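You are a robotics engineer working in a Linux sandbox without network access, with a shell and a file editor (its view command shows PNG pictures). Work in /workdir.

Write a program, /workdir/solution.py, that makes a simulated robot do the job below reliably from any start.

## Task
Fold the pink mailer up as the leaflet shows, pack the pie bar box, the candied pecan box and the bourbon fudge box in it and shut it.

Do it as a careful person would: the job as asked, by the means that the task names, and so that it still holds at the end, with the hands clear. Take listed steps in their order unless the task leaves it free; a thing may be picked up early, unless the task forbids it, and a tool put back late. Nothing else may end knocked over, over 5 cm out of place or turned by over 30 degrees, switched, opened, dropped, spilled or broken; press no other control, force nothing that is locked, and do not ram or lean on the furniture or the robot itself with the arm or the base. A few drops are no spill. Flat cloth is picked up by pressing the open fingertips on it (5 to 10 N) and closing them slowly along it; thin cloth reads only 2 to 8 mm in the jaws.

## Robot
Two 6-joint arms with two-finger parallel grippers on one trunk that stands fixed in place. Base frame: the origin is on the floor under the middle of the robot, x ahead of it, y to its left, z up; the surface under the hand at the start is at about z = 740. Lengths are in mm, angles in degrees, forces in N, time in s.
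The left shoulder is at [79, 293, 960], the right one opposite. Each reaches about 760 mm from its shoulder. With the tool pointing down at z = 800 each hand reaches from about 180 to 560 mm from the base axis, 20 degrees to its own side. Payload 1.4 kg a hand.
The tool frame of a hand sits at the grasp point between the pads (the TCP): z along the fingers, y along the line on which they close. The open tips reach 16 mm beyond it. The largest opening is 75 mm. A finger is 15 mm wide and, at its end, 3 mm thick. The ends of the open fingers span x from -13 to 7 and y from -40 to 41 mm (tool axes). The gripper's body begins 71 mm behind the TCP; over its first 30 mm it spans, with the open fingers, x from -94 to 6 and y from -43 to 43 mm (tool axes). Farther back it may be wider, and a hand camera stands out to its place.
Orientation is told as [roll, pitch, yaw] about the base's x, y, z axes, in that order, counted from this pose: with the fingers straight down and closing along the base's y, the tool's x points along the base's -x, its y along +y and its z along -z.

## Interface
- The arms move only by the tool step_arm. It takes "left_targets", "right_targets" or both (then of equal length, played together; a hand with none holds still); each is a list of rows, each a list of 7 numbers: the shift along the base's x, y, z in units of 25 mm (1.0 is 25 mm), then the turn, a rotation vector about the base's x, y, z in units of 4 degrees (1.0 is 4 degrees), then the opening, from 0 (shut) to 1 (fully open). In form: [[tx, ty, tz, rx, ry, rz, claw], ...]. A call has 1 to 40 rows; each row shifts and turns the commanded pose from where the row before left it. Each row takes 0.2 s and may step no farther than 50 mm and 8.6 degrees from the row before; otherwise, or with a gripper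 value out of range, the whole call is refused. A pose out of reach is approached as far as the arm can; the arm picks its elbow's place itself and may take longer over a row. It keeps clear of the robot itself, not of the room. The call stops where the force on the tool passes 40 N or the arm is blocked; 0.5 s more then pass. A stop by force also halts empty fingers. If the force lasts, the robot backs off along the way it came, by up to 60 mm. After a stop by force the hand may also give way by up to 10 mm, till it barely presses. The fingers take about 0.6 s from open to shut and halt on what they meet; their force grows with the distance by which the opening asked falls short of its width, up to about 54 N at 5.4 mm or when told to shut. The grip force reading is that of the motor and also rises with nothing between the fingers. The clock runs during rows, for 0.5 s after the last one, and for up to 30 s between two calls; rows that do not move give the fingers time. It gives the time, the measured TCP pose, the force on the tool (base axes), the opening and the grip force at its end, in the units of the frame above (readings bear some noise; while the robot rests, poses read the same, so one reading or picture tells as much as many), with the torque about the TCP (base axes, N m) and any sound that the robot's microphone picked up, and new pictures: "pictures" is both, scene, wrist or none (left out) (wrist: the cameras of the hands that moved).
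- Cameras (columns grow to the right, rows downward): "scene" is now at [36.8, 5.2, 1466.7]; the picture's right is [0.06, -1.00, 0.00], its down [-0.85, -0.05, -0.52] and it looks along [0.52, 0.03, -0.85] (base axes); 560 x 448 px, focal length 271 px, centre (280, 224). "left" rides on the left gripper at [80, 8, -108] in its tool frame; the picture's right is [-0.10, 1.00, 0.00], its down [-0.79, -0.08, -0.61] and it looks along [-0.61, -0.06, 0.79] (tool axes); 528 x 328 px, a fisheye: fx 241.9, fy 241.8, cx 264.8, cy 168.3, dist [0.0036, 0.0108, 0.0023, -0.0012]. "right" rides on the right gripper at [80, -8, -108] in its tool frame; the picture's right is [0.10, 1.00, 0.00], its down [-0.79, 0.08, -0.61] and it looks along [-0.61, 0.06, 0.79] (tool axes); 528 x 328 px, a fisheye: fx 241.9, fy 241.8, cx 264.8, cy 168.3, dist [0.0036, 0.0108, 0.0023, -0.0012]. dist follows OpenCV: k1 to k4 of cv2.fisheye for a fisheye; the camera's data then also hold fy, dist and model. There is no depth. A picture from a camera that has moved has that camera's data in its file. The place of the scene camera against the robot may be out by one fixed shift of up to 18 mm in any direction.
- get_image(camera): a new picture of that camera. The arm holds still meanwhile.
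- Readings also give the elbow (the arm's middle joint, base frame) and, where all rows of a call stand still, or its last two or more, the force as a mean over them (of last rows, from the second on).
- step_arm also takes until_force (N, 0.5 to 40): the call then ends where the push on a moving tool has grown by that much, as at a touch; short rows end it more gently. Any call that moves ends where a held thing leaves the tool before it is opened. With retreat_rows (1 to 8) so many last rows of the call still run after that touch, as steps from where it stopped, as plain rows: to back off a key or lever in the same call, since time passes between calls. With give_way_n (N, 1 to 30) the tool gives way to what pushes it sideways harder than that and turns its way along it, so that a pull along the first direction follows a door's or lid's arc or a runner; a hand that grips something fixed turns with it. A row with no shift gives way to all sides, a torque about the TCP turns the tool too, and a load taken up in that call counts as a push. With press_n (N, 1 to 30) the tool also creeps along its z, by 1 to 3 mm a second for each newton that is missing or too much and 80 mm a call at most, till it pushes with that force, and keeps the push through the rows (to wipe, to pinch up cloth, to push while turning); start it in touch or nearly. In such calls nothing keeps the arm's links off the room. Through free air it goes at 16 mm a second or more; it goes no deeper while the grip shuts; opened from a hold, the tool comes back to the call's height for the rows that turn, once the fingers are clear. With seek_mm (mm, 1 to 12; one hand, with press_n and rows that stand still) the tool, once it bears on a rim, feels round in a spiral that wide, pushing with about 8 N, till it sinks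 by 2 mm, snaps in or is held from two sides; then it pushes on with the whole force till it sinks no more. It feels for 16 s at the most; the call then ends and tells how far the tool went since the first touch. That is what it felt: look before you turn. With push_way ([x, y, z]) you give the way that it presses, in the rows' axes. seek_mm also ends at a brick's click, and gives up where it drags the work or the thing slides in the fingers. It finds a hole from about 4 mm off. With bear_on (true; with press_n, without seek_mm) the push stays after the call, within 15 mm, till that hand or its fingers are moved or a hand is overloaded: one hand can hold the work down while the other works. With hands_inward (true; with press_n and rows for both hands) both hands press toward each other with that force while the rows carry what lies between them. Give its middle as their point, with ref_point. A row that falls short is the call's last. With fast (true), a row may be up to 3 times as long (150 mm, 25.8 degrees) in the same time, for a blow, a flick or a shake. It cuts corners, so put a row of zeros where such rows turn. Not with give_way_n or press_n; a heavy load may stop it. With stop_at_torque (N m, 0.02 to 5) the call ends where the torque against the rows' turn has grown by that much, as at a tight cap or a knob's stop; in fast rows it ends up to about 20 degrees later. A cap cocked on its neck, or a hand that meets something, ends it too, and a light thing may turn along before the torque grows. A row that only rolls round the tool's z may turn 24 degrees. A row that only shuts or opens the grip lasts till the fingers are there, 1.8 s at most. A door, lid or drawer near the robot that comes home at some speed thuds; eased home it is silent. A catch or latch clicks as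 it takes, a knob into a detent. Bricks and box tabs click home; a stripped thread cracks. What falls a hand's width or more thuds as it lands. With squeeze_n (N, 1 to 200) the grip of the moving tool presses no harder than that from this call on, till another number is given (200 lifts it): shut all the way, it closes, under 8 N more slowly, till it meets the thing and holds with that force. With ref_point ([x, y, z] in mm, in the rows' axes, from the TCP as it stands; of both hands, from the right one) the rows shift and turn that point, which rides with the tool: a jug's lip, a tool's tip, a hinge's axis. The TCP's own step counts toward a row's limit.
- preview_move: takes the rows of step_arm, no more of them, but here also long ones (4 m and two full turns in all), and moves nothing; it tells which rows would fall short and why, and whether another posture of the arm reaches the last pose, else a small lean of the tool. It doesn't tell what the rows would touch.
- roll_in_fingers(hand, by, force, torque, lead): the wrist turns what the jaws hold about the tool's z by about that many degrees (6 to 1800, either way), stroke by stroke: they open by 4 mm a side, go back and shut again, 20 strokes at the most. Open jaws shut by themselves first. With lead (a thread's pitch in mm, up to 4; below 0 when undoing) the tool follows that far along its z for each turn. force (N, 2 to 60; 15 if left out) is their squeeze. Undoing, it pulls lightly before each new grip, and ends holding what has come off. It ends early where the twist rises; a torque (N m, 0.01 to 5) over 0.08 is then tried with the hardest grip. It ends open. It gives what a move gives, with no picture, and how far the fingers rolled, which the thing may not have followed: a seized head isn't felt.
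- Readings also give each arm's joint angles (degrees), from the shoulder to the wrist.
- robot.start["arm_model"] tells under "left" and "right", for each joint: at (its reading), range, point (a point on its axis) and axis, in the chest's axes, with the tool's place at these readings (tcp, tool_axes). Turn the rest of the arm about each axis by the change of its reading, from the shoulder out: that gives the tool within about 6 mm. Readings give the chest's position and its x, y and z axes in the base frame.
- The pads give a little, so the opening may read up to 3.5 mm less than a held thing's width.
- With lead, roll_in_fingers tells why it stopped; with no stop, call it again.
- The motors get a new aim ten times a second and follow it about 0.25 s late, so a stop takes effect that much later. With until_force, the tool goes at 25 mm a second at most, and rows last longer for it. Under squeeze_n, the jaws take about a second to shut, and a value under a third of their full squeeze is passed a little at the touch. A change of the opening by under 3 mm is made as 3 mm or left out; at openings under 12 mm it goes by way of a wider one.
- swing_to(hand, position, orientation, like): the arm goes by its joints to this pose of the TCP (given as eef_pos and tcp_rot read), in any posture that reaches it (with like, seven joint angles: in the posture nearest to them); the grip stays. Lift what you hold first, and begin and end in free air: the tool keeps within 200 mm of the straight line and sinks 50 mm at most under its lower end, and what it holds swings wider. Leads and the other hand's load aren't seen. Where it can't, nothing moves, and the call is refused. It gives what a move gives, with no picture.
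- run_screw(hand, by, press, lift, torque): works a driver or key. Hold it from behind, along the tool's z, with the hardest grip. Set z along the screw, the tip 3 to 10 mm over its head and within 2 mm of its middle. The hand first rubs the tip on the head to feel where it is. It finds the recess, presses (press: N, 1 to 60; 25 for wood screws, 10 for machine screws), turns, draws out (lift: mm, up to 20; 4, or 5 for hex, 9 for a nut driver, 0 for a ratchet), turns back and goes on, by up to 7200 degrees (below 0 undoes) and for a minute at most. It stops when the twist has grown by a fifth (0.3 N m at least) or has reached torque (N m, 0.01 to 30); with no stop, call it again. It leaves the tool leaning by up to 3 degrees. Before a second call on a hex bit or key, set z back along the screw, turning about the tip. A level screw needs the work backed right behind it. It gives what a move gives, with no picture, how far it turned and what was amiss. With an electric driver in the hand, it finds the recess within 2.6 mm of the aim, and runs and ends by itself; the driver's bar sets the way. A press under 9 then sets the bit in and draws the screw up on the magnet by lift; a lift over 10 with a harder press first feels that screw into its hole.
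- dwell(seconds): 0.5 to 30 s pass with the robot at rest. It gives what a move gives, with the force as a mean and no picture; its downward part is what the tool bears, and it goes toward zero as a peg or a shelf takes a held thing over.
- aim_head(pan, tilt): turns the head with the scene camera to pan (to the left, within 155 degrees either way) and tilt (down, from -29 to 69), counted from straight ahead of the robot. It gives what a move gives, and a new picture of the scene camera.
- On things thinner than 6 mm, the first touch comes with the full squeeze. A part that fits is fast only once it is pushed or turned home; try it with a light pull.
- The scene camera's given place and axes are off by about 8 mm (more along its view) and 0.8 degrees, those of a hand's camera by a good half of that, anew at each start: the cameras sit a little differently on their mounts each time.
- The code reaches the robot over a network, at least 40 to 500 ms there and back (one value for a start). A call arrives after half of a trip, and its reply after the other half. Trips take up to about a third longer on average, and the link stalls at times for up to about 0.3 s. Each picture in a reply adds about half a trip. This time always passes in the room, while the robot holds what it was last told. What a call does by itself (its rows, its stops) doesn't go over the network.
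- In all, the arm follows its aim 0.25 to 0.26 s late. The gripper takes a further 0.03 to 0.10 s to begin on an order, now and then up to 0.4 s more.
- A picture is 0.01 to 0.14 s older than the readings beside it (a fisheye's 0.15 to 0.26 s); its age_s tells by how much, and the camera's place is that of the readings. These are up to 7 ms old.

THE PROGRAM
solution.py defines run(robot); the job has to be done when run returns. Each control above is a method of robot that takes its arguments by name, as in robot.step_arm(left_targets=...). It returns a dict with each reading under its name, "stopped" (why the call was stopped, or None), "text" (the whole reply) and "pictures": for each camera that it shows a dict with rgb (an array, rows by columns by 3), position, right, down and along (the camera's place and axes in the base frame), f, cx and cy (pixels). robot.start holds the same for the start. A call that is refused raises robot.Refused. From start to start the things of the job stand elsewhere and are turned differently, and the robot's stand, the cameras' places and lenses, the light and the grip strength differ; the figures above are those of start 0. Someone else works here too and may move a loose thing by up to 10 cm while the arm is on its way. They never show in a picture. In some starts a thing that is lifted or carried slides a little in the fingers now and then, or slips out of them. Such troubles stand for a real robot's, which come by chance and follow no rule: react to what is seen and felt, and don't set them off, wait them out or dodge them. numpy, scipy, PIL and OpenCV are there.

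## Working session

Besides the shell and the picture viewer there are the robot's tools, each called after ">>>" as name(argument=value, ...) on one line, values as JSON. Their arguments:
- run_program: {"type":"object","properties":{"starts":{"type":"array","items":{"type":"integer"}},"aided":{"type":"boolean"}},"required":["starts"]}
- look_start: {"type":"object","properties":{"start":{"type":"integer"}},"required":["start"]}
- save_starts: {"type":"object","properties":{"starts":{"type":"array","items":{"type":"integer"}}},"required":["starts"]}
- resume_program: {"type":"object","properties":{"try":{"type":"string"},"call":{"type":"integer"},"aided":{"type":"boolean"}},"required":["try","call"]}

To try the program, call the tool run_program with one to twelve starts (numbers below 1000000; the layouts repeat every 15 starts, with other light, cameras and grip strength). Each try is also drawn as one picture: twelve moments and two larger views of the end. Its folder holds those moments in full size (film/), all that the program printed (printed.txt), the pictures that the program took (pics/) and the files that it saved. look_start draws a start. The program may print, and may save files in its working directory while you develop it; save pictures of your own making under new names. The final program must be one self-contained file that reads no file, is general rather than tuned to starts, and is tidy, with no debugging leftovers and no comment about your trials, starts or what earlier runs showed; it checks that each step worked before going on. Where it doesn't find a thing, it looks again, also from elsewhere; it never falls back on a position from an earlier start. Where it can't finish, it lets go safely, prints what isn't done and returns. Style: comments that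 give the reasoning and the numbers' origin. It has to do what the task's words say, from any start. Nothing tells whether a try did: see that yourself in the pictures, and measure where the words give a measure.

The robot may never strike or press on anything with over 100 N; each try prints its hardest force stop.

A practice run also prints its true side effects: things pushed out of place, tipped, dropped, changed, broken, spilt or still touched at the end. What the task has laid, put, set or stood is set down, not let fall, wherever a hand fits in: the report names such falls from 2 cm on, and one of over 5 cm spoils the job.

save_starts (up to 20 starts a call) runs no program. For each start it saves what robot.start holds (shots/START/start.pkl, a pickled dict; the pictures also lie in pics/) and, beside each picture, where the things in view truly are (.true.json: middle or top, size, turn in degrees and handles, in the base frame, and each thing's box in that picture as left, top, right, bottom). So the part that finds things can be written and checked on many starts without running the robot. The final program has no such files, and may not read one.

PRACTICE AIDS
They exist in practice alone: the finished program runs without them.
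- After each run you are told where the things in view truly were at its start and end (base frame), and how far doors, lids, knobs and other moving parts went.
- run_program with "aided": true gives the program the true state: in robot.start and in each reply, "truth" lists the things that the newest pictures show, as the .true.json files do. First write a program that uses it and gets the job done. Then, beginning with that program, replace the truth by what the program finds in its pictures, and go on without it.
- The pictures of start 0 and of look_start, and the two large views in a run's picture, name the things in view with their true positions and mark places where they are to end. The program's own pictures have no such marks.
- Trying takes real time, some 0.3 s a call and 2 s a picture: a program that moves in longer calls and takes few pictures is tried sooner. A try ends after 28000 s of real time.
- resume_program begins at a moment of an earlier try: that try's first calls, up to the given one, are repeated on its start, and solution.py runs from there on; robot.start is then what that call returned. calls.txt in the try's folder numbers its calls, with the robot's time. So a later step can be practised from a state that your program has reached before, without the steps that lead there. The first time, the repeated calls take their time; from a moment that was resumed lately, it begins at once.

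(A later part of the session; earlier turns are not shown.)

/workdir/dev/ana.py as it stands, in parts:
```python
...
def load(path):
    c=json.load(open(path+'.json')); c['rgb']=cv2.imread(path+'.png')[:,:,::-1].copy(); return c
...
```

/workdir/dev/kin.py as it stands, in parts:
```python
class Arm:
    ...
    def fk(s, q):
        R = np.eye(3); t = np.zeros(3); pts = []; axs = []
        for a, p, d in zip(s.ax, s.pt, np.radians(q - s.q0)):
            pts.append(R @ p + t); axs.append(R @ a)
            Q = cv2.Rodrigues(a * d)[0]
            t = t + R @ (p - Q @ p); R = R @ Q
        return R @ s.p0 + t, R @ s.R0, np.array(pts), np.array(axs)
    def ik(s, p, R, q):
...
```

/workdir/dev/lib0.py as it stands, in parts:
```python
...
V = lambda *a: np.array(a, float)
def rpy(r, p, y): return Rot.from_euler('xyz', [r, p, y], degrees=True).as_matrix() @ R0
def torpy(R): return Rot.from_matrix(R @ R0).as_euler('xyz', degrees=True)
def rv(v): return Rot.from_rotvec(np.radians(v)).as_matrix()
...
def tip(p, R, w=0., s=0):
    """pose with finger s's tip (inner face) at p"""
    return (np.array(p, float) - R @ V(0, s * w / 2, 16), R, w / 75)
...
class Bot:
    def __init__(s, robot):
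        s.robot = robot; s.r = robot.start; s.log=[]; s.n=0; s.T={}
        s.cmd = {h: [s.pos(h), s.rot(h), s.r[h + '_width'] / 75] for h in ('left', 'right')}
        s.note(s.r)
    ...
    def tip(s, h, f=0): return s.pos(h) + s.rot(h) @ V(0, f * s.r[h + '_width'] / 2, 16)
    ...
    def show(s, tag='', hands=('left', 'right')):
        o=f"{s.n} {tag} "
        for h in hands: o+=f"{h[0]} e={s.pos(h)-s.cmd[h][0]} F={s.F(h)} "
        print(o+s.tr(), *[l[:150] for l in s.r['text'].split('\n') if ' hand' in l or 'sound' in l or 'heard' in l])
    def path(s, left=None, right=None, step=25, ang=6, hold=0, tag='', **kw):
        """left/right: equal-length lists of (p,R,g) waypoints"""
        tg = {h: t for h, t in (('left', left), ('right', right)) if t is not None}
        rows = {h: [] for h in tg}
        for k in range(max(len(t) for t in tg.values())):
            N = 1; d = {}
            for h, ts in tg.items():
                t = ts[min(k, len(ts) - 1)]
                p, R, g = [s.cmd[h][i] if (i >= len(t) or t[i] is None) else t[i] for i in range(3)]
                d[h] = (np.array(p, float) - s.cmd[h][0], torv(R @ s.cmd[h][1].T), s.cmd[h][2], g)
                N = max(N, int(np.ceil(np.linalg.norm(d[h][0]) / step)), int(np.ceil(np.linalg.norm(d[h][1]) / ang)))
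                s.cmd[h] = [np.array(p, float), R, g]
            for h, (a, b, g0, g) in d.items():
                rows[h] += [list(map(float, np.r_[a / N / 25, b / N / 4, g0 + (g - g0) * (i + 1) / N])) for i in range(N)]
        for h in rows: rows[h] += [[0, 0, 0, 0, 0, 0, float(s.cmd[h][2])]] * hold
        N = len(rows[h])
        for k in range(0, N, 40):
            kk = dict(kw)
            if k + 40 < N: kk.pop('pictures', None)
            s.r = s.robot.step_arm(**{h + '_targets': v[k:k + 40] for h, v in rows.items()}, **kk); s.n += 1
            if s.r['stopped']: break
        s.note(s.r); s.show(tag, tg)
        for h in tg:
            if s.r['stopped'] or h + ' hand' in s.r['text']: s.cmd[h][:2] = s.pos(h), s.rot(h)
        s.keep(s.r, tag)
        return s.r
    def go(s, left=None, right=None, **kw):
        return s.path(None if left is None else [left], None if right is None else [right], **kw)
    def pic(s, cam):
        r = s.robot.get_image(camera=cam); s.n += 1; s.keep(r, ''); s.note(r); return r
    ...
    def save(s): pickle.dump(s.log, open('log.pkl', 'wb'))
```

View /workdir/tmp/a.png

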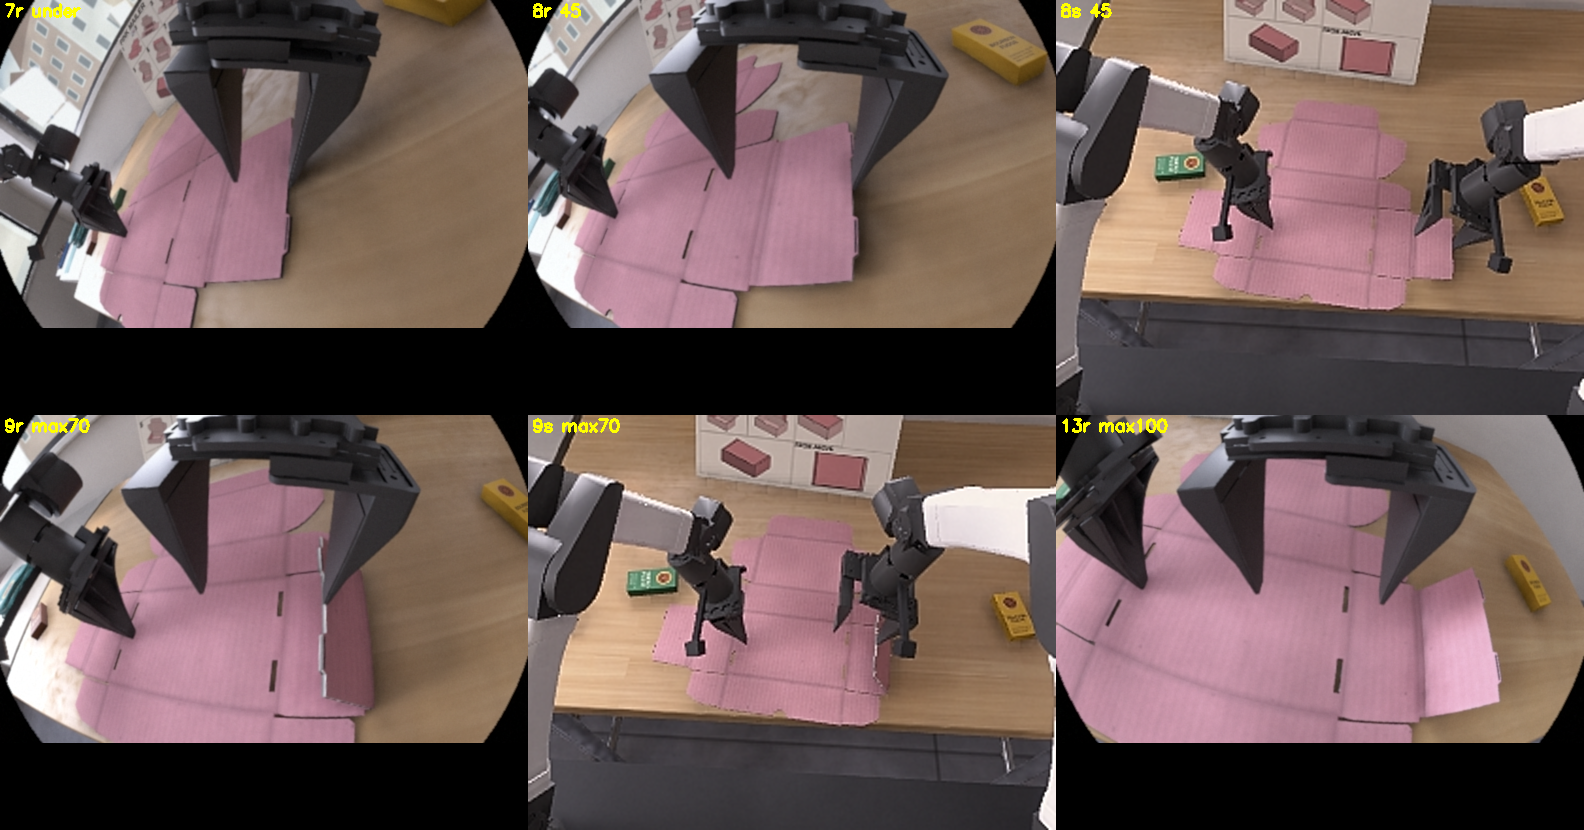

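```bash
cd /workdir; cat > tmp/t.py <<'E'
exec(open('dev/lib0.py').read()); exec(open('dev/kin.py').read())
np.set_printoptions(precision=2)
st=pickle.load(open('shots/10/start.pkl','rb'))
L=pickle.load(open('runs/003_start10/log.pkl','rb'))
def f(h,r,p,R):
    A=Arm(st,h); q=np.array(r[h+'_joint angles'])[A.use]
    pm,Rm,pts,axs=A.fk(q)
    qc,_=A.ik(p+pm-r[h+'_eef_pos'],R,q)
    F=np.array(r[h+'_ft_force']);T=np.array(r[h+'_ft_torque'])
    tau=np.cross(axs,(pm-pts)/1000)@F+axs@T
    print(h,'dq',q-qc,'tau',tau,'k',tau/np.radians(q-qc))
for i,z in zip(range(10,17),(770, 762, 758, 754, 750, 745, 740)): f('left',L[i],V(403,30,z),rpy(0,0,31.6))
for i,z in zip(range(17,23),(770, 762, 758, 754, 750, 745)): f('right',L[i],V(385,-270,z),rpy(30,0,0))
for i,y in zip(range(25,29),(-255,-245,-240,-235)): f('right',L[i],V(385,y,748),rpy(30,0,0))
E
python3 tmp/t.py
```

```text
left dq [-0.17 -0.6   0.55 -0.24 -0.1  -0.17] tau [ 0.25 -0.34  0.09  0.28 -0.18 -0.02] k [-86.07  32.49   9.49 -65.07 104.3    6.36]
left dq [-0.09 -0.42  0.43 -0.2  -0.1  -0.09] tau [-0.14 -0.67 -0.34  0.02 -0.08  0.02] k [ 87.17  91.72 -46.11  -6.18  46.52 -10.78]
left dq [-0.09 -0.56  0.42 -0.05 -0.1  -0.09] tau [-0.34 -2.56 -1.88 -0.46 -0.08  0.06] k [ 226.02  262.21 -255.89  535.81   43.44  -37.18]
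left dq [-0.09 -0.89  0.18  0.63 -0.1  -0.09] tau [-0.26 -4.26 -2.8  -0.48 -0.25  0.1 ] k [ 165.82  272.8  -900.14  -43.42  145.12  -65.58]
left dq [-0.19 -1.24  0.19  0.96 -0.4  -0.19] tau [-0.18 -5.3  -1.73  1.06 -0.43 -0.12] k [  54.76  244.77 -516.9    63.08   61.08   35.37]
left dq [-0.23 -1.67  0.02  1.76 -0.6  -0.13] tau [-1.02 -8.28 -3.57  0.83 -0.35 -0.11] k [  248.69   283.92 -9389.34    27.1     33.11    46.26]
left dq [-0.22 -1.99 -0.1   2.69 -0.7  -0.32] tau [ -1.94 -10.79  -5.16   0.61  -0.18  -0.11] k [ 512.8   311.31 3056.26   12.93   14.43   20.5 ]
right dq [-0.09 -0.09 -0.11  0.29 -0.24 -0.33] tau [-0.13 -0.31 -0.11  0.09 -0.04 -0.02] k [ 85.31 192.96  59.23  17.93  10.5    2.66]
right dq [-0.07 -0.02 -0.15  0.25 -0.24 -0.31] tau [-0.   -0.43 -0.29 -0.01 -0.08 -0.01] k [   3.78 1018.46  114.84   -1.19   19.8     1.25]
right dq [-0.07 -0.1  -0.18  0.36 -0.24 -0.31] tau [ 0.18 -0.27  0.12  0.24 -0.16  0.02] k [-159.45  153.88  -38.29   38.47   39.04   -2.86]
right dq [-0.06  0.   -0.17  0.25 -0.24 -0.31] tau [-0.14 -0.48 -0.35 -0.02 -0.03  0.01] k [   119.08 -11304.06    117.55     -5.35      7.43     -2.78]
right dq [-0.18 -0.27 -0.27  0.72 -0.44 -0.23] tau [ 0.02 -1.38 -0.01  0.69 -0.3   0.04] k [ -4.99 297.7    1.76  54.46  39.76 -10.86]
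right dq [-0.41 -0.48 -0.62  1.7  -1.24 -0.26] tau [-0.83 -3.42 -1.19  0.76 -0.49  0.1 ] k [116.97 411.12 109.83  25.68  22.64 -23.46]
right dq [-1.02 -0.81 -0.63  1.85  1.83 -0.91] tau [-4.54 -6.79 -4.39 -0.18  0.54 -0.11] k [254.97 480.77 401.86  -5.54  17.04   6.8 ]
right dq [-1.28 -1.1  -0.58  2.59  4.11 -1.51] tau [-6.08 -7.63 -4.09  0.52  1.21 -0.22] k [272.59 398.33 402.55  11.48  16.88   8.26]
right dq [-1.39 -1.38 -0.49  2.79  5.33 -1.72] tau [-6.98 -9.   -5.1   0.38  1.47 -0.28] k [288.43 373.77 590.46   7.85  15.83   9.23]
right dq [-1.44 -1.42 -0.82  3.45  6.66 -2.1 ] tau [-7.59 -9.74 -5.46  0.44  1.77 -0.35] k [302.77 392.89 380.01   7.34  15.22   9.65]
```

```bash
cd /workdir; cat >> dev/kin.py <<'E'
KQ = V(300, 350, 400, 13, 15, 9)
def push(b, h, pose, F, at=None):
    """command that makes the hand press with F (on the world) at point `at` while standing at pose"""
    if not hasattr(b, 'arm'): b.arm = {k: Arm(b.robot.start, k) for k in ('left', 'right')}
    A = b.arm[h]; p, R = pose[:2]
    q, e = A.ik(p, R, np.array(b.r[h + '_joint angles'])[A.use])
    if e > 1: print('IK', h, e, q)
    p1, R1, pts, axs = A.fk(q)
    at = p + 16 * R[:, 2] if at is None else at
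    tau = np.cross(axs, (at - pts) / 1000) @ np.array(F, float)
    p2, R2, _, _ = A.fk(q + np.degrees(tau / KQ))
    return (p + p2 - p1, R2 @ R1.T @ R) + tuple(pose[2:])
E
cat > dev/e5.py <<'E'
def run(robot):
    b = Bot(robot)
    m = b.T['pink mailer']; Z = rv([0,0,m['yaw']+90]); O = V(*m['centre'][:2], 740)
    W = lambda x, y, z: O + Z @ V(x, y, z)
    b.go(left=(W(0, 60, 50), rpy(-15,0,0), 0), right=(W(0,-270,60), rpy(30,0,0), 0), tag='over')
    b.go(left=(W(0, 60, 8),), hold=1, step=10, tag='press', pictures='scene')
    def P(y, z, tilt=25, w=30): return tip(W(0, y, z), Z @ rpy(tilt, 0, 0), w, -1)
    def where(): print('      tip', Z.T @ (b.tip('right', -1) - O))
    def A(th, N, z0, y0, r=60, tilt=25):
        c, s = np.cos(np.radians(th)), np.sin(np.radians(th))
        return push(b, 'right', P(y0 + r - r*c, z0 + r*s, tilt), Z @ V(0, c, -s) * N)
    b.go(right=P(-241, 15)); b.go(right=P(-241, -3), step=6, hold=2)
    z0 = b.tip('right', -1)[2] + 0.15 * b.F('right')[2] - 740; print('z0', z0)
    b.go(right=P(-241, z0-.5), hold=1); where()
    b.go(right=A(0, 5, z0-.5, -233), step=3, hold=1, tag='slide', pictures='wrist'); where()
    y0 = (Z.T @ (b.tip('right', -1) - O))[1]
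    th = 0
    for mx in (15, 30, 45, 60, 75, 90):
        b.path(right=[A(t, 5, z0, y0) for t in np.linspace(th, mx, 5)[1:]], hold=1, tag=f'max{mx}', pictures='wrist'); where(); th = mx
    b.go(right=P(-250, 90), tag='release', pictures='wrist')
    def B(th, r=40):
        c, s = np.cos(np.radians(th)), np.sin(np.radians(th))
        return tip(W(0, -173 - r*c - 4*s, 1.5 + r*s - 4*c), Z @ rpy(50, 0, 0), 0, 0)
    b.go(right=tip(W(0,-250,20), Z @ rpy(50,0,0)))
    b.go(right=B(20))
    for mx in (70, 90, 110, 130, 150, 170):
        b.path(right=[B(t) for t in np.linspace(25, mx, 12)], hold=2, tag=f'max{mx}', pictures='wrist'); where()
        b.path(right=[B(t) for t in np.linspace(mx, 25, 12)], hold=2, tag=f'rel')
    for k in range(3):
        b.r = robot.dwell(seconds=5); b.show('dwell', ())
    b.save()
E
cat dev/lib0.py dev/kin.py dev/e5.py > solution.py
```

```text
(no output)
```

>>> run_program(starts=[10], aided=true)

```text
start 10: the program ran to its end; ended at 83 s after 30 calls; force stops 0; side effects: pie box is still touched; picture: runs/006_start10/film.png
truly, at the start (base frame, mm): pink mailer middle [403.0, 2.0, 741.0], turned -95.0 degrees; pie bar box middle [452.0, 451.0, 750.0], turned -39.0 degrees; pink mailer inside top [407.0, 2.0, 743.0], turned -95.0 degrees; candied pecan box middle [526.0, 282.0, 750.0], turned -170.0 degrees; bourbon fudge box middle [488.0, -385.0, 750.0], turned -78.0 degrees; pink mailer left front ear middle [320.0, 139.0, 741.0], turned to -0.0 degrees (shut 90.0, open 0.0); pink mailer left inner wall middle [421.0, 206.0, 741.0], turned to 0.0 degrees (shut 90.0, open 0.0); pink mailer left wall top middle [418.0, 171.0, 741.0], turned to 0.0 degrees (shut 90.0, open 0.0); pink mailer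 left outer wall middle [415.0, 137.0, 741.0], turned to 0.0 degrees (shut 90.0, open 0.0); pink mailer right front ear middle [297.0, -117.0, 741.0], turned to -0.0 degrees (shut 90.0, open 0.0); pink mailer front wall middle [308.0, 11.0, 741.0], turned to 0.0 degrees (shut 90.0, open 0.0); pink mailer left back ear middle [508.0, 122.0, 741.0], turned to 0.0 degrees (shut 90.0, open 0.0); pink mailer right outer wall middle [390.0, -132.0, 741.0], turned to 0.0 degrees (shut 90.0, open 0.0); pink mailer right wall top middle [387.0, -167.0, 741.0], turned to 0.0 degrees (shut 90.0, open 0.0); pink mailer right inner wall middle [384.0, -201.0, 741.0], turned to 0.0 degrees (shut 90.0, open 0.0); pink mailer back wall middle [498.0, -7.0, 741.0], turned to -0.0 degrees (shut 90.0, open 0.0)
truly, at the end (base frame, mm): pink mailer middle [402.0, 1.0, 741.0], turned -95.0 degrees; pie bar box middle [452.0, 451.0, 750.0], turned -39.0 degrees; pink mailer inside top [406.0, 1.0, 743.0], turned -95.0 degrees; candied pecan box middle [526.0, 282.0, 750.0], turned -170.0 degrees; bourbon fudge box middle [488.0, -385.0, 750.0], turned -78.0 degrees; pink mailer right inner wall middle [384.0, -202.0, 742.0], turned to 0.5 degrees (shut 90.0, open 0.0); pink mailer right wall top middle [387.0, -168.0, 742.0], turned to 0.3 degrees (shut 90.0, open 0.0); pink mailer left outer wall middle [415.0, 136.0, 741.0], turned to 0.0 degrees (shut 90.0, open 0.0); pink mailer right outer wall middle [390.0, -133.0, 741.0], turned to -0.0 degrees (shut 90.0, open 0.0); pink mailer left wall top middle [418.0, 170.0, 742.0], turned to -0.0 degrees (shut 90.0, open 0.0); pink mailer left back ear middle [508.0, 121.0, 742.0], turned to 0.0 degrees (shut 90.0, open 0.0); pink mailer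 left front ear middle [320.0, 138.0, 742.0], turned to 0.0 degrees (shut 90.0, open 0.0); pink mailer back wall middle [498.0, -7.0, 741.0], turned to 0.0 degrees (shut 90.0, open 0.0); pink mailer front wall middle [308.0, 10.0, 741.0], turned to 0.0 degrees (shut 90.0, open 0.0); pink mailer right back ear middle [485.0, -135.0, 742.0], turned to 0.0 degrees (shut 90.0, open 0.0); pink mailer right front ear middle [297.0, -118.0, 742.0], turned to -0.0 degrees (shut 90.0, open 0.0)
truly, parts that move: pink mailer left front ear turns from 90 (shut) to 0 (open) degrees: -0 at the start, -0 to -0 on the way, 0 at the end; pink mailer left inner wall turns from 90 (shut) to 0 (open) degrees: 0 at the start, 0 to 0 on the way, -0 at the end; pink mailer left wall top turns from 90 (shut) to 0 (open) degrees: 0 at the start, 0 to 0 on the way, -0 at the end; pink mailer left outer wall turns from 90 (shut) to 0 (open) degrees: 0 at the start, 0 to 0 on the way, 0 at the end; pink mailer right front ear turns from 90 (shut) to 0 (open) degrees: -0 at the start, -0 to -0 on the way, -0 at the end; pink mailer front wall turns from 90 (shut) to 0 (open) degrees: 0 at the start, 0 to 0 on the way, 0 at the end; pink mailer left back ear turns from 90 (shut) to 0 (open) degrees: 0 at the start, 0 to 0 on the way, 0 at the end; pink mailer right outer wall turns from 90 (shut) to 0 (open) degrees: 0 at the start, 0 to 3.2 on the way, -0 at the end
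0.9  0.1] F=[2.  0.3 0.6] r e=[ 1.1 -0.5 -0.5] F=[-4.2  1.1  0.8] M[403, 2, 741],-95,t0 
2 press l e=[-1.6  1.4  9.3] F=[-1.6  5.  17.3] M[403, 2, 741],-95,t0 
3  r e=[-0.9  0.2 -0.3] F=[-2.2  0.8  0.3] M[403, 2, 741],-95,t0 
4  r e=[0.2 1.  3.4] F=[ 0.3 -0.3  6.9] M[403, 2, 741],-95,t0 
z0 1.3261934024438915
5  r e=[0.5 0.9 0.1] F=[-0.8  0.3  0.8] M[403, 2, 741],-95,t0 
      tip [   0.4 -240.1    0.8]
6 slide r e=[-2.  -8.3 -3.4] F=[ 2.3 -4.5  1. ] M[403, 2, 741],-95,t0 
      tip [  -0.7 -231.     1.7]
7 max15 r e=[-2.5 -9.8 -4.5] F=[ 0.2 -4.7 -1.9] M[403, 2, 741],-95,t0 Rin=2 Rout=3 Rtop=3
      tip [  -0.4 -230.    15.4]
8 max30 r e=[-0.8 -2.6 -1.2] F=[ 0.3  0.4 -2. ] M[403, 2, 741],-95,t0 
      tip [   1.1 -218.1   31.6]
9 max45 r e=[-0.3  1.   0.4] F=[ 3.  -0.3 -1.1] M[403, 2, 741],-95,t0 
      tip [   1.7 -207.6   43.9]
10 max60 r e=[-0.6  0.2 -0.9] F=[ 0.   0.3 -1.7] M[403, 2, 741],-95,t0 
      tip [   1.7 -199.2   50.6]
11 max75 r e=[0.1 0.8 1.4] F=[-1.6 -1.   0.6] M[403, 2, 741],-95,t0 
      tip [   2.1 -187.4   57.5]
12 max90 r e=[-0.7 -0.8  0.8] F=[-2.5 -1.2  0.2] M[403, 2, 741],-95,t0 
      tip [   0.7 -176.9   57.7]
13 release r e=[-1.  -0.2 -0.9] F=[ 1.6  0.2 -2.2] M[403, 2, 741],-95,t0 
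14  r e=[-0.2  0.1  0.4] F=[-3.2  1.3  2.1] M[403, 2, 741],-95,t0 
15  r e=[-0.2 -1.9 -0.3] F=[ 2.2 -0.8 -2.1] M[403, 2, 741],-95,t0 
16 max70 r e=[-1.  -1.4 -0.9] F=[ 1.4 -0.2 -2.8] M[403, 2, 741],-95,t0 
      tip [  -0.9 -192.    36.7]
17 rel r e=[ 0.3 -0.4  0.8] F=[-0.6  0.5  1.4] M[403, 2, 741],-95,t0 
18 max90 r e=[-0.8 -0.8 -2.1] F=[ 2.4 -1.2 -1.4] M[403, 2, 741],-95,t0 
      tip [  -0.8 -177.9   39.3]
19 rel r e=[-0.2  0.2  1.5] F=[-1.6  1.5  0.5] M[403, 2, 741],-95,t0 
20 max110 r e=[-0.4 -0.3 -0.1] F=[ 0.5 -0.8 -1.5] M[403, 2, 741],-95,t0 
      tip [  -0.4 -163.5   40.3]
21 rel r e=[-0.8 -0.7  0.4] F=[-2.2  0.9  1.3] M[403, 2, 741],-95,t0 
22 max130 r e=[0.1 0.3 2. ] F=[ 0.2 -0.2  1.8] M[402, 2, 741],-95,t0 
      tip [   0.  -150.    36.7]
23 rel r e=[ 0.3 -0.1  1. ] F=[-2.1  1.9  1.8] M[402, 2, 741],-95,t0 
24 max150 r e=[0.8 0.3 2.2] F=[0.3 0.  1.5] M[402, 2, 741],-95,t0 
      tip [   0.8 -139.9   27.2]
25 rel r e=[0.1 0.2 0.3] F=[-2.4  0.2  2.1] M[402, 2, 741],-95,t0 
26 max170 r e=[-0.3 -0.6  1.8] F=[-0.4 -0.5  0.6] M[402, 2, 741],-95,t0 
      tip [  -0.3 -134.9   14.3]
27 rel r e=[-0.3 -0.9  0.1] F=[-2.2  1.5  1.8] M[402, 1, 741],-95,t0 
27 dwell M[402, 1, 741],-95,t0 
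27 dwell M[402, 1, 741],-95,t0 
27 dwell M[402, 1, 741],-95,t0
```

```bash
cd /workdir; head -22 runs/006_start10/printed.txt | cut -c1-150
```

```text
1 over l e=[-0.7  0.9  0.1] F=[2.  0.3 0.6] r e=[ 1.1 -0.5 -0.5] F=[-4.2  1.1  0.8] M[403, 2, 741],-95,t0 
2 press l e=[-1.6  1.4  9.3] F=[-1.6  5.  17.3] M[403, 2, 741],-95,t0 
3  r e=[-0.9  0.2 -0.3] F=[-2.2  0.8  0.3] M[403, 2, 741],-95,t0 
4  r e=[0.2 1.  3.4] F=[ 0.3 -0.3  6.9] M[403, 2, 741],-95,t0 
z0 1.3261934024438915
5  r e=[0.5 0.9 0.1] F=[-0.8  0.3  0.8] M[403, 2, 741],-95,t0 
      tip [   0.4 -240.1    0.8]
6 slide r e=[-2.  -8.3 -3.4] F=[ 2.3 -4.5  1. ] M[403, 2, 741],-95,t0 
      tip [  -0.7 -231.     1.7]
7 max15 r e=[-2.5 -9.8 -4.5] F=[ 0.2 -4.7 -1.9] M[403, 2, 741],-95,t0 Rin=2 Rout=3 Rtop=3
      tip [  -0.4 -230.    15.4]
8 max30 r e=[-0.8 -2.6 -1.2] F=[ 0.3  0.4 -2. ] M[403, 2, 741],-95,t0 
      tip [   1.1 -218.1   31.6]
9 max45 r e=[-0.3  1.   0.4] F=[ 3.  -0.3 -1.1] M[403, 2, 741],-95,t0 
      tip [   1.7 -207.6   43.9]
10 max60 r e=[-0.6  0.2 -0.9] F=[ 0.   0.3 -1.7] M[403, 2, 741],-95,t0 
      tip [   1.7 -199.2   50.6]
11 max75 r e=[0.1 0.8 1.4] F=[-1.6 -1.   0.6] M[403, 2, 741],-95,t0 
      tip [   2.1 -187.4   57.5]
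12 max90 r e=[-0.7 -0.8  0.8] F=[-2.5 -1.2  0.2] M[403, 2, 741],-95,t0 
      tip [   0.7 -176.9   57.7]
13 release r e=[-1.  -0.2 -0.9] F=[ 1.6  0.2 -2.2] M[403, 2, 741],-95,t0 
```

```bash
cd /workdir; cat > dev/e5.py <<'E'
def run(robot):
    b = Bot(robot)
    m = b.T['pink mailer']; Z = rv([0,0,m['yaw']+90]); O = V(*m['centre'][:2], 740)
    W = lambda x, y, z: O + Z @ V(x, y, z)
    b.go(left=(W(0, 60, 50), rpy(-15,0,0), 0), right=(W(0,-270,60), rpy(30,0,0), 0), tag='over')
    b.go(left=(W(0, 60, 8),), hold=1, step=10, tag='press', pictures='scene')
    def P(y, z, tilt=12, w=30): return tip(W(0, y, z), Z @ rpy(tilt, 0, 0), w, -1)
    def where(): print('      tip', Z.T @ (b.tip('right', -1) - O))
    def A(th, N, z0, y0, r=60, tilt=12):
        c, s = np.cos(np.radians(th)), np.sin(np.radians(th))
        return push(b, 'right', P(y0 + r - r*c, z0 + r*s, tilt), Z @ (V(0, c, -s) * N + V(0, s, c) * min(1.5, th / 10)))
    b.go(right=P(-241, 15)); b.go(right=P(-241, -3), step=6, hold=2)
    z0 = b.tip('right', -1)[2] + 0.15 * b.F('right')[2] - 740; print('z0', z0)
    b.go(right=P(-241, z0-1), hold=1); where()
    b.go(right=A(0, 10, z0-1, -233), step=3, hold=1, tag='slide', pictures='wrist'); where()
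    y0 = (Z.T @ (b.tip('right', -1) - O))[1]
    th = 0
    for mx in (8, 15, 22, 30, 45, 60, 75, 90):
        b.path(right=[A(t, 10 if t < 30 else 6, z0, y0) for t in np.linspace(th, mx, 3)[1:]], hold=0, tag=f'max{mx}', pictures='wrist' if mx in (15,30,60) else None); where(); th = mx
    b.go(right=P(-250, 90), tag='release', pictures='wrist')
    if b.T['pink mailer right inner wall']['now'] < 10: b.save(); return
    def B(th, r=40):
        c, s = np.cos(np.radians(th)), np.sin(np.radians(th))
        return tip(W(0, -173 - r*c - 4*s, 1.5 + r*s - 4*c), Z @ rpy(50, 0, 0), 0, 0)
    b.go(right=tip(W(0,-250,15), Z @ rpy(50,0,0)))
    b.go(right=B(20))
    for mx in (70, 90, 110, 130, 150, 170):
        b.path(right=[B(t) for t in np.linspace(25, mx, 8)], hold=1, tag=f'max{mx}', pictures='wrist' if mx>140 else None)
        b.path(right=[B(t) for t in np.linspace(mx, 25, 8)], hold=1, tag=f'rel')
    for k in range(2):
        b.r = robot.dwell(seconds=8); b.show('dwell', ())
    b.save()
E
sed -i 's/            kk = dict(kw)/            kk = {a: v for a, v in kw.items() if v is not None}/' dev/lib0.py
cat dev/lib0.py dev/kin.py dev/e5.py > solution.py
```

```text
(no output)
```

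>>> run_program(starts=[10], aided=true)

```text
start 10: the program ran to its end; ended at 70 s after 31 calls; force stops 0; side effects: pie box is still touched; picture: runs/007_start10/film.png
truly, at the start (base frame, mm): pink mailer middle [403.0, 2.0, 741.0], turned -95.0 degrees; pie bar box middle [452.0, 451.0, 750.0], turned -39.0 degrees; pink mailer inside top [407.0, 2.0, 743.0], turned -95.0 degrees; candied pecan box middle [526.0, 282.0, 750.0], turned -170.0 degrees; bourbon fudge box middle [488.0, -385.0, 750.0], turned -78.0 degrees; pink mailer left front ear middle [320.0, 139.0, 741.0], turned to -0.0 degrees (shut 90.0, open 0.0); pink mailer left inner wall middle [421.0, 206.0, 741.0], turned to 0.0 degrees (shut 90.0, open 0.0); pink mailer left wall top middle [418.0, 171.0, 741.0], turned to 0.0 degrees (shut 90.0, open 0.0); pink mailer left outer wall middle [415.0, 137.0, 741.0], turned to 0.0 degrees (shut 90.0, open 0.0); pink mailer right front ear middle [297.0, -117.0, 741.0], turned to -0.0 degrees (shut 90.0, open 0.0); pink mailer front wall middle [308.0, 11.0, 741.0], turned to 0.0 degrees (shut 90.0, open 0.0); pink mailer left back ear middle [508.0, 122.0, 741.0], turned to 0.0 degrees (shut 90.0, open 0.0); pink mailer right outer wall middle [390.0, -132.0, 741.0], turned to 0.0 degrees (shut 90.0, open 0.0); pink mailer right wall top middle [387.0, -167.0, 741.0], turned to 0.0 degrees (shut 90.0, open 0.0); pink mailer right inner wall middle [384.0, -201.0, 741.0], turned to 0.0 degrees (shut 90.0, open 0.0); pink mailer back wall middle [498.0, -7.0, 741.0], turned to -0.0 degrees (shut 90.0, open 0.0)
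truly, at the end (base frame, mm): pink mailer middle [403.0, 8.0, 741.0], turned -95.0 degrees; pie bar box middle [452.0, 451.0, 750.0], turned -39.0 degrees; pink mailer inside top [407.0, 8.0, 743.0], turned -95.0 degrees; candied pecan box middle [526.0, 282.0, 750.0], turned -170.0 degrees; bourbon fudge box middle [488.0, -385.0, 750.0], turned -78.0 degrees; pink mailer right inner wall middle [386.0, -184.0, 778.0], turned to 27.7 degrees (shut 90.0, open 0.0); pink mailer right wall top middle [388.0, -159.0, 755.0], turned to 7.8 degrees (shut 90.0, open 0.0); pink mailer left outer wall middle [416.0, 143.0, 742.0], turned to 0.1 degrees (shut 90.0, open 0.0); pink mailer right outer wall middle [391.0, -125.0, 748.0], turned to 11.0 degrees (shut 90.0, open 0.0); pink mailer left wall top middle [419.0, 178.0, 742.0], turned to -0.0 degrees (shut 90.0, open 0.0); pink mailer front wall middle [308.0, 17.0, 742.0], turned to 0.1 degrees (shut 90.0, open 0.0); pink mailer left front ear middle [321.0, 145.0, 742.0], turned to 0.0 degrees (shut 90.0, open 0.0); pink mailer back wall middle [499.0, 0.0, 741.0], turned to 0.0 degrees (shut 90.0, open 0.0); pink mailer left back ear middle [509.0, 128.0, 742.0], turned to 0.2 degrees (shut 90.0, open 0.0); pink mailer right back ear middle [485.0, -128.0, 742.0], turned to 0.0 degrees (shut 90.0, open 0.0); pink mailer left inner wall middle [422.0, 212.0, 742.0], turned to -0.0 degrees (shut 90.0, open 0.0)
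truly, parts that move: pink mailer left front ear turns from 90 (shut) to 0 (open) degrees: -0 at the start, -0 to -0 on the way, 0 at the end; pink mailer left inner wall turns from 90 (shut) to 0 (open) degrees: 0 at the start, 0 to 0 on the way, -0 at the end; pink mailer left wall top turns from 90 (shut) to 0 (open) degrees: 0 at the start, 0 to 0 on the way, -0 at the end; pink mailer left outer wall turns from 90 (shut) to 0 (open) degrees: 0 at the start, 0 to 0.1 on the way, 0.1 at the end; pink mailer right front ear turns from 90 (shut) to 0 (open) degrees: -0 at the start, -0 to -0 on the way, 0 at the end; pink mailer front wall turns from 90 (shut) to 0 (open) degrees: 0 at the start, 0 to 0.2 on the way, 0.1 at the end; pink mailer left back ear turns from 90 (shut) to 0 (open) degrees: 0 at the start, 0 to 0.2 on the way, 0.2 at the end; pink mailer right outer wall turns from 90 (shut) to 0 (open) degrees: 0 at the start, -0.1 to 27.4 on the way, 11 at the end
,-95,t0 
      tip [   0.7 -228.2    1.2]
7 max8 r e=[ -6.5 -24.3  -6.9] F=[ 3.5 -7.7 -1.5] M[403, 2, 741],-95,t0 Rin=1 Rout=2 Rtop=1
      tip [   1.  -227.5    8. ]
8 max15 r e=[ -6.4 -24.8  -8.2] F=[ 1.8 -8.4 -1.5] M[403, 2, 741],-95,t0 Rin=4 Rout=2 Rtop=4
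      tip [   1.3 -226.7   13.5]
9 max22 r e=[ -7.1 -24.2  -8. ] F=[-0.1 -9.2  0.5] M[403, 2, 741],-95,t0 Rin=8 Rtop=8
      tip [   1.1 -224.9   19.9]
10 max30 r e=[ -4.6 -17.3  -5. ] F=[ 0.9 -6.  -0.4] M[403, 2, 741],-95,t0 Rin=10 Rout=2 Rtop=10
      tip [   0.9 -223.8   28.1]
11 max45 r e=[ -5.4 -18.3  -4.5] F=[-0.4 -6.8 -0.7] M[403, 2, 741],-95,t0 Rin=15 Rout=2 Rtop=16
      tip [   0.8 -217.8   39.9]
12 max60 r e=[ -5.4 -16.8  -3.4] F=[ 0.7 -6.6  2.2] M[403, 2, 741],-95,t0 Rin=27 Rtop=22
      tip [   0.8 -207.1   49.3]
13 max75 r e=[ -5.1 -16.3  -0.9] F=[-4.1 -5.6  5. ] M[403, 2, 741],-95,t0 Rin=40 Rtop=22
      tip [   0.6 -195.9   56.5]
14 max90 r e=[ -4.3 -13.6   2.3] F=[-1.9 -5.6  9.3] M[403, 2, 741],-95,t0 Rin=60 Rtop=15
      tip [   0.2 -182.1   60.6]
15 release r e=[ 0.  -0.1 -0.7] F=[ 3.3  0.7 -0.1] M[403, 2, 741],-95,t0 Rin=26 Rtop=6
16  r e=[ 0.2 -1.3  0.7] F=[-3.   1.6  1.6] M[403, 2, 741],-95,t0 Rin=26 Rtop=6
17  r e=[ 0. -2. -1.] F=[ 1.  -1.4 -0.5] M[403, 2, 741],-95,t0 Rin=26 Rtop=6
18 max70 r e=[-0.5 -1.4 -1.4] F=[ 3.3 -2.9 -0.9] M[403, 2, 741],-95,t0 Rin=37 Rout=7 Rtop=11
19 rel r e=[-0.5 -1.1  0.1] F=[-1.3  0.5  1.3] M[403, 2, 741],-95,t0 Rin=27 Rout=1 Rtop=8
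20 max90 r e=[-0.4 -3.7 -2.2] F=[ 3.1 -3.6 -1.7] M[403, 2, 741],-95,t0 Rin=47 Rout=10 Rtop=16
21 rel r e=[-0.  -0.8 -0.5] F=[-0.7  0.7  0.9] M[403, 2, 741],-95,t0 Rin=27 Rout=1 Rtop=8
22 max110 r e=[-1.2 -6.5 -4.1] F=[ 0.6 -5.3 -0.1] M[403, 2, 741],-95,t0 Rin=55 Rout=16 Rtop=20
23 rel r e=[ 1.  -1.7 -0.7] F=[-2.2  1.2  1.1] M[403, 2, 741],-95,t0 Rin=28 Rout=4 Rtop=8
24 max130 r e=[-0.7 -9.4 -6.2] F=[-0.5 -5.   1.8] M[403, 3, 741],-95,t0 Rin=28 Rout=27 Rtop=9
25 rel r e=[ 0.8 -1.  -1.9] F=[-1.5  0.7  1.2] M[403, 2, 741],-95,t0 Rin=28 Rout=10 Rtop=8
26 max150 r e=[-0.2 -8.9 -6. ] F=[ 0.8 -5.2  2.6] M[403, 5, 741],-95,t0 Rin=27 Rout=27 Rtop=9
27 rel r e=[-0.6 -1.5  0.4] F=[-2.1  1.9  1.8] M[403, 5, 741],-95,t0 Rin=28 Rout=11 Rtop=8
28 max170 r e=[ -1.  -13.9  -6.8] F=[ -2.  -15.9   6.5] M[403, 9, 741],-95,t0 Rin=36 Rout=16 Rtop=14
29 rel r e=[-0.2 -1.5  0.2] F=[-2.2  0.8  0.6] M[403, 9, 741],-95,t0 Rin=28 Rout=11 Rtop=8
29 dwell M[403, 9, 741],-95,t0 Rin=28 Rout=11 Rtop=8
29 dwell M[403, 8, 741],-95,t0 Rin=28 Rout=11 Rtop=8
```

```bash
cd /workdir
cat > dev/e6.py <<'E'
def run(robot):
    b = Bot(robot)
    b.go(left=([300, 400, 950],))
    robot.aim_head(pan=0, tilt=35)
    A = Arm(robot.start, 'right')
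    p = V(400, 20, 1170); d = p - V(60, 0, 1490); d /= np.linalg.norm(d)
    z = V(.35, .85, .4); z -= d * (z @ d); z /= np.linalg.norm(z)
    for g in (0, 1):
        b.go(right=(None, None, g), hold=4)
        for y in (d, np.cross(z, d), -d, -np.cross(z, d)):
            R = np.column_stack([np.cross(y, z), y, z])
            try:
                b.r = robot.swing_to(hand='right', position=list(p), orientation=list(torpy(R))); b.n += 1
                b.cmd['right'][:2] = p, R
                b.pic('scene'); print(b.n, g, y, b.r['right_joint angles'])
            except robot.Refused as e: print('refused', y, str(e)[:100])
    b.save()
E
cat dev/lib0.py dev/kin.py dev/e6.py > solution.py
```

```text
(no output)
```

>>> run_program(starts=[3])

```text
start 3: the program crashed; ended at 0 s after 1 calls; force stops 0; side effects: none; picture: runs/008_start3/film.png
truly, at the start (base frame, mm): pink mailer middle [358.0, 141.0, 741.0], turned -97.0 degrees; pie bar box middle [598.0, 341.0, 750.0], turned -14.0 degrees; pink mailer inside top [362.0, 141.0, 743.0], turned -97.0 degrees; candied pecan box middle [505.0, 542.0, 750.0], turned -119.0 degrees; bourbon fudge box middle [289.0, -182.0, 750.0], turned 113.0 degrees; pink mailer right front ear middle [249.0, 25.0, 741.0], turned to -0.0 degrees (shut 90.0, open 0.0); pink mailer left front ear middle [279.0, 280.0, 741.0], turned to -0.0 degrees (shut 90.0, open 0.0); pink mailer right outer wall middle [342.0, 7.0, 741.0], turned to 0.0 degrees (shut 90.0, open 0.0); pink mailer right wall top middle [338.0, -27.0, 741.0], turned to 0.0 degrees (shut 90.0, open 0.0); pink mailer left wall top middle [378.0, 310.0, 741.0], turned to 0.0 degrees (shut 90.0, open 0.0); pink mailer left outer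 wall middle [374.0, 275.0, 741.0], turned to 0.0 degrees (shut 90.0, open 0.0); pink mailer left inner wall middle [382.0, 344.0, 741.0], turned to 0.0 degrees (shut 90.0, open 0.0); pink mailer right inner wall middle [334.0, -61.0, 741.0], turned to 0.0 degrees (shut 90.0, open 0.0); pink mailer front wall middle [263.0, 152.0, 741.0], turned to 0.0 degrees (shut 90.0, open 0.0); pink mailer right back ear middle [437.0, 3.0, 741.0], turned to 0.0 degrees (shut 90.0, open 0.0); pink mailer left back ear middle [467.0, 258.0, 741.0], turned to 0.0 degrees (shut 90.0, open 0.0)
truly, at the end (base frame, mm): pink mailer middle [358.0, 141.0, 741.0], turned -97.0 degrees; pie bar box middle [598.0, 341.0, 750.0], turned -14.0 degrees; pink mailer inside top [362.0, 141.0, 743.0], turned -97.0 degrees; candied pecan box middle [505.0, 542.0, 750.0], turned -119.0 degrees; bourbon fudge box middle [289.0, -182.0, 750.0], turned 113.0 degrees; pink mailer right front ear middle [249.0, 25.0, 741.0], turned to -0.0 degrees (shut 90.0, open 0.0); pink mailer left front ear middle [279.0, 280.0, 741.0], turned to -0.0 degrees (shut 90.0, open 0.0); pink mailer right outer wall middle [342.0, 7.0, 741.0], turned to 0.0 degrees (shut 90.0, open 0.0); pink mailer right wall top middle [338.0, -27.0, 741.0], turned to 0.0 degrees (shut 90.0, open 0.0); pink mailer left wall top middle [378.0, 310.0, 741.0], turned to 0.0 degrees (shut 90.0, open 0.0); pink mailer left outer wall middle [374.0, 275.0, 741.0], turned to 0.0 degrees (shut 90.0, open 0.0); pink mailer left inner wall middle [382.0, 344.0, 741.0], turned to 0.0 degrees (shut 90.0, open 0.0); pink mailer right inner wall middle [334.0, -61.0, 741.0], turned to 0.0 degrees (shut 90.0, open 0.0); pink mailer front wall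 middle [263.0, 152.0, 741.0], turned to 0.0 degrees (shut 90.0, open 0.0); pink mailer right back ear middle [437.0, 3.0, 741.0], turned to 0.0 degrees (shut 90.0, open 0.0); pink mailer left back ear middle [467.0, 258.0, 741.0], turned to 0.0 degrees (shut 90.0, open 0.0)
truly, parts that move: pink mailer right front ear turns from 90 (shut) to 0 (open) degrees: -0 at the start, -0 to -0 on the way, -0 at the end; pink mailer left front ear turns from 90 (shut) to 0 (open) degrees: -0 at the start, -0 to -0 on the way, -0 at the end; pink mailer right outer wall turns from 90 (shut) to 0 (open) degrees: 0 at the start, 0 to 0 on the way, 0 at the end; pink mailer right wall top turns from 90 (shut) to 0 (open) degrees: 0 at the start, 0 to 0 on the way, 0 at the end; pink mailer left wall top turns from 90 (shut) to 0 (open) degrees: 0 at the start, 0 to 0 on the way, 0 at the end; pink mailer left outer wall turns from 90 (shut) to 0 (open) degrees: 0 at the start, 0 to 0 on the way, 0 at the end; pink mailer left inner wall turns from 90 (shut) to 0 (open) degrees: 0 at the start, 0 to 0 on the way, 0 at the end; pink mailer right inner wall turns from 90 (shut) to 0 (open) degrees: 0 at the start, 0 to 0 on the way, 0 at the end
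Traceback (most recent call last):
  File "solution.py", line 109, in run
    b.go(left=([300, 400, 950],))
    ~~~~^^^^^^^^^^^^^^^^^^^^^^^^^
  File "solution.py", line 63, in go
    return s.path(None if left is None else [left], None if right is None else [right], **kw)
           ~~~~~~^^^^^^^^^^^^^^^^^^^^^^^^^^^^^^^^^^^^^^^^^^^^^^^^^^^^^^^^^^^^^^^^^^^^^^^^^^^^
  File "solution.py", line 55, in path
    s.r = s.robot.step_arm(**{h + '_targets': v[k:k + 40] for h, v in rows.items()}, **kk); s.n += 1
          ~~~~~~~~~~~~~~~~^^^^^^^^^^^^^^^^^^^^^^^^^^^^^^^^^^^^^^^^^^^^^^^^^^^^^^^^^^^^^^^^
Refused: 1.0013333333333332 is not a number from 0 to 1
```

```bash
cd /workdir; sed -i "s|s.r\[h + '_width'\] / 75\] for h|float(np.clip(s.r[h + '_width'] / 75, 0, 1))] for h|; s|g0 + (g - g0) \* (i + 1) / N\])|np.clip(g0 + (g - g0) * (i + 1) / N, 0, 1)])|" dev/lib0.py; cat dev/lib0.py dev/kin.py dev/e6.py > solution.py; grep -n "clip" dev/lib0.py
```

```text
19:        s.cmd = {h: [s.pos(h), s.rot(h), float(np.clip(s.r[h + '_width'] / 75, 0, 1))] for h in ('left', 'right')}
49:                rows[h] += [list(map(float, np.r_[a / N / 25, b / N / 4, np.clip(g0 + (g - g0) * (i + 1) / N, 0, 1)])) for i in range(N)]
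```

>>> run_program(starts=[3], aided=true)

```text
start 3: the program ran to its end; ended at 9 s after 12 calls; force stops 0; side effects: none; picture: runs/009_start3/film.png
truly, at the start (base frame, mm): pink mailer middle [358.0, 141.0, 741.0], turned -97.0 degrees; pie bar box middle [598.0, 341.0, 750.0], turned -14.0 degrees; pink mailer inside top [362.0, 141.0, 743.0], turned -97.0 degrees; candied pecan box middle [505.0, 542.0, 750.0], turned -119.0 degrees; bourbon fudge box middle [289.0, -182.0, 750.0], turned 113.0 degrees; pink mailer right front ear middle [249.0, 25.0, 741.0], turned to -0.0 degrees (shut 90.0, open 0.0); pink mailer left front ear middle [279.0, 280.0, 741.0], turned to -0.0 degrees (shut 90.0, open 0.0); pink mailer right outer wall middle [342.0, 7.0, 741.0], turned to 0.0 degrees (shut 90.0, open 0.0); pink mailer right wall top middle [338.0, -27.0, 741.0], turned to 0.0 degrees (shut 90.0, open 0.0); pink mailer left wall top middle [378.0, 310.0, 741.0], turned to 0.0 degrees (shut 90.0, open 0.0); pink mailer left outer wall middle [374.0, 275.0, 741.0], turned to 0.0 degrees (shut 90.0, open 0.0); pink mailer left inner wall middle [382.0, 344.0, 741.0], turned to 0.0 degrees (shut 90.0, open 0.0); pink mailer right inner wall middle [334.0, -61.0, 741.0], turned to 0.0 degrees (shut 90.0, open 0.0); pink mailer front wall middle [263.0, 152.0, 741.0], turned to 0.0 degrees (shut 90.0, open 0.0); pink mailer right back ear middle [437.0, 3.0, 741.0], turned to 0.0 degrees (shut 90.0, open 0.0); pink mailer left back ear middle [467.0, 258.0, 741.0], turned to 0.0 degrees (shut 90.0, open 0.0)
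truly, at the end (base frame, mm): pink mailer middle [358.0, 141.0, 741.0], turned -97.0 degrees; pie bar box middle [598.0, 341.0, 750.0], turned -14.0 degrees; pink mailer inside top [362.0, 141.0, 743.0], turned -97.0 degrees; candied pecan box middle [505.0, 542.0, 750.0], turned -119.0 degrees; bourbon fudge box middle [289.0, -182.0, 750.0], turned 113.0 degrees; pink mailer right front ear middle [249.0, 25.0, 741.0], turned to -0.0 degrees (shut 90.0, open 0.0); pink mailer right outer wall middle [342.0, 7.0, 741.0], turned to 0.0 degrees (shut 90.0, open 0.0); pink mailer right wall top middle [338.0, -27.0, 741.0], turned to 0.0 degrees (shut 90.0, open 0.0); pink mailer left inner wall middle [382.0, 344.0, 741.0], turned to 0.0 degrees (shut 90.0, open 0.0); pink mailer right inner wall middle [334.0, -61.0, 741.0], turned to 0.0 degrees (shut 90.0, open 0.0); pink mailer left wall top middle [378.0, 310.0, 741.0], turned to 0.0 degrees (shut 90.0, open 0.0); pink mailer left front ear middle [279.0, 280.0, 741.0], turned to -0.0 degrees (shut 90.0, open 0.0); pink mailer front wall middle [263.0, 152.0, 741.0], turned to 0.0 degrees (shut 90.0, open 0.0); pink mailer left outer wall middle [374.0, 275.0, 741.0], turned to 0.0 degrees (shut 90.0, open 0.0); pink mailer right back ear middle [437.0, 3.0, 741.0], turned to 0.0 degrees (shut 90.0, open 0.0); pink mailer back wall middle [453.0, 130.0, 741.0], turned to -0.0 degrees (shut 90.0, open 0.0)
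truly, parts that move: pink mailer right front ear turns from 90 (shut) to 0 (open) degrees: -0 at the start, -0 to -0 on the way, -0 at the end; pink mailer left front ear turns from 90 (shut) to 0 (open) degrees: -0 at the start, -0 to -0 on the way, -0 at the end; pink mailer right outer wall turns from 90 (shut) to 0 (open) degrees: 0 at the start, 0 to 0 on the way, 0 at the end; pink mailer right wall top turns from 90 (shut) to 0 (open) degrees: 0 at the start, 0 to 0 on the way, 0 at the end; pink mailer left wall top turns from 90 (shut) to 0 (open) degrees: 0 at the start, 0 to 0 on the way, 0 at the end; pink mailer left outer wall turns from 90 (shut) to 0 (open) degrees: 0 at the start, 0 to 0 on the way, 0 at the end; pink mailer left inner wall turns from 90 (shut) to 0 (open) degrees: 0 at the start, 0 to 0 on the way, 0 at the end; pink mailer right inner wall turns from 90 (shut) to 0 (open) degrees: 0 at the start, 0 to 0 on the way, 0 at the end
1  l e=[-2.4 -0.3 -0.2] F=[-2.7 -2.3 -0.9] M[358, 141, 741],-97,t0 
2  r e=[-0.4  0.3  0. ] F=[0.2 0.5 0.3] M[358, 141, 741],-97,t0 
refused [ 0.7  0.  -0.7] it found no way there; nothing moved
refused [-0.6  0.5 -0.6] it found no way there; nothing moved
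refused [-0.7 -0.   0.7] it found no way there; nothing moved
refused [ 0.6 -0.5  0.6] it found no way there; nothing moved
3  r e=[-0.5  0.4  0. ] F=[ 0.3 -0.1  0. ] M[358, 141, 741],-97,t0 
refused [ 0.7  0.  -0.7] it found no way there; nothing moved
refused [-0.6  0.5 -0.6] it found no way there; nothing moved
refused [-0.7 -0.   0.7] it found no way there; nothing moved
refused [ 0.6 -0.5  0.6] it found no way there; nothing moved
```

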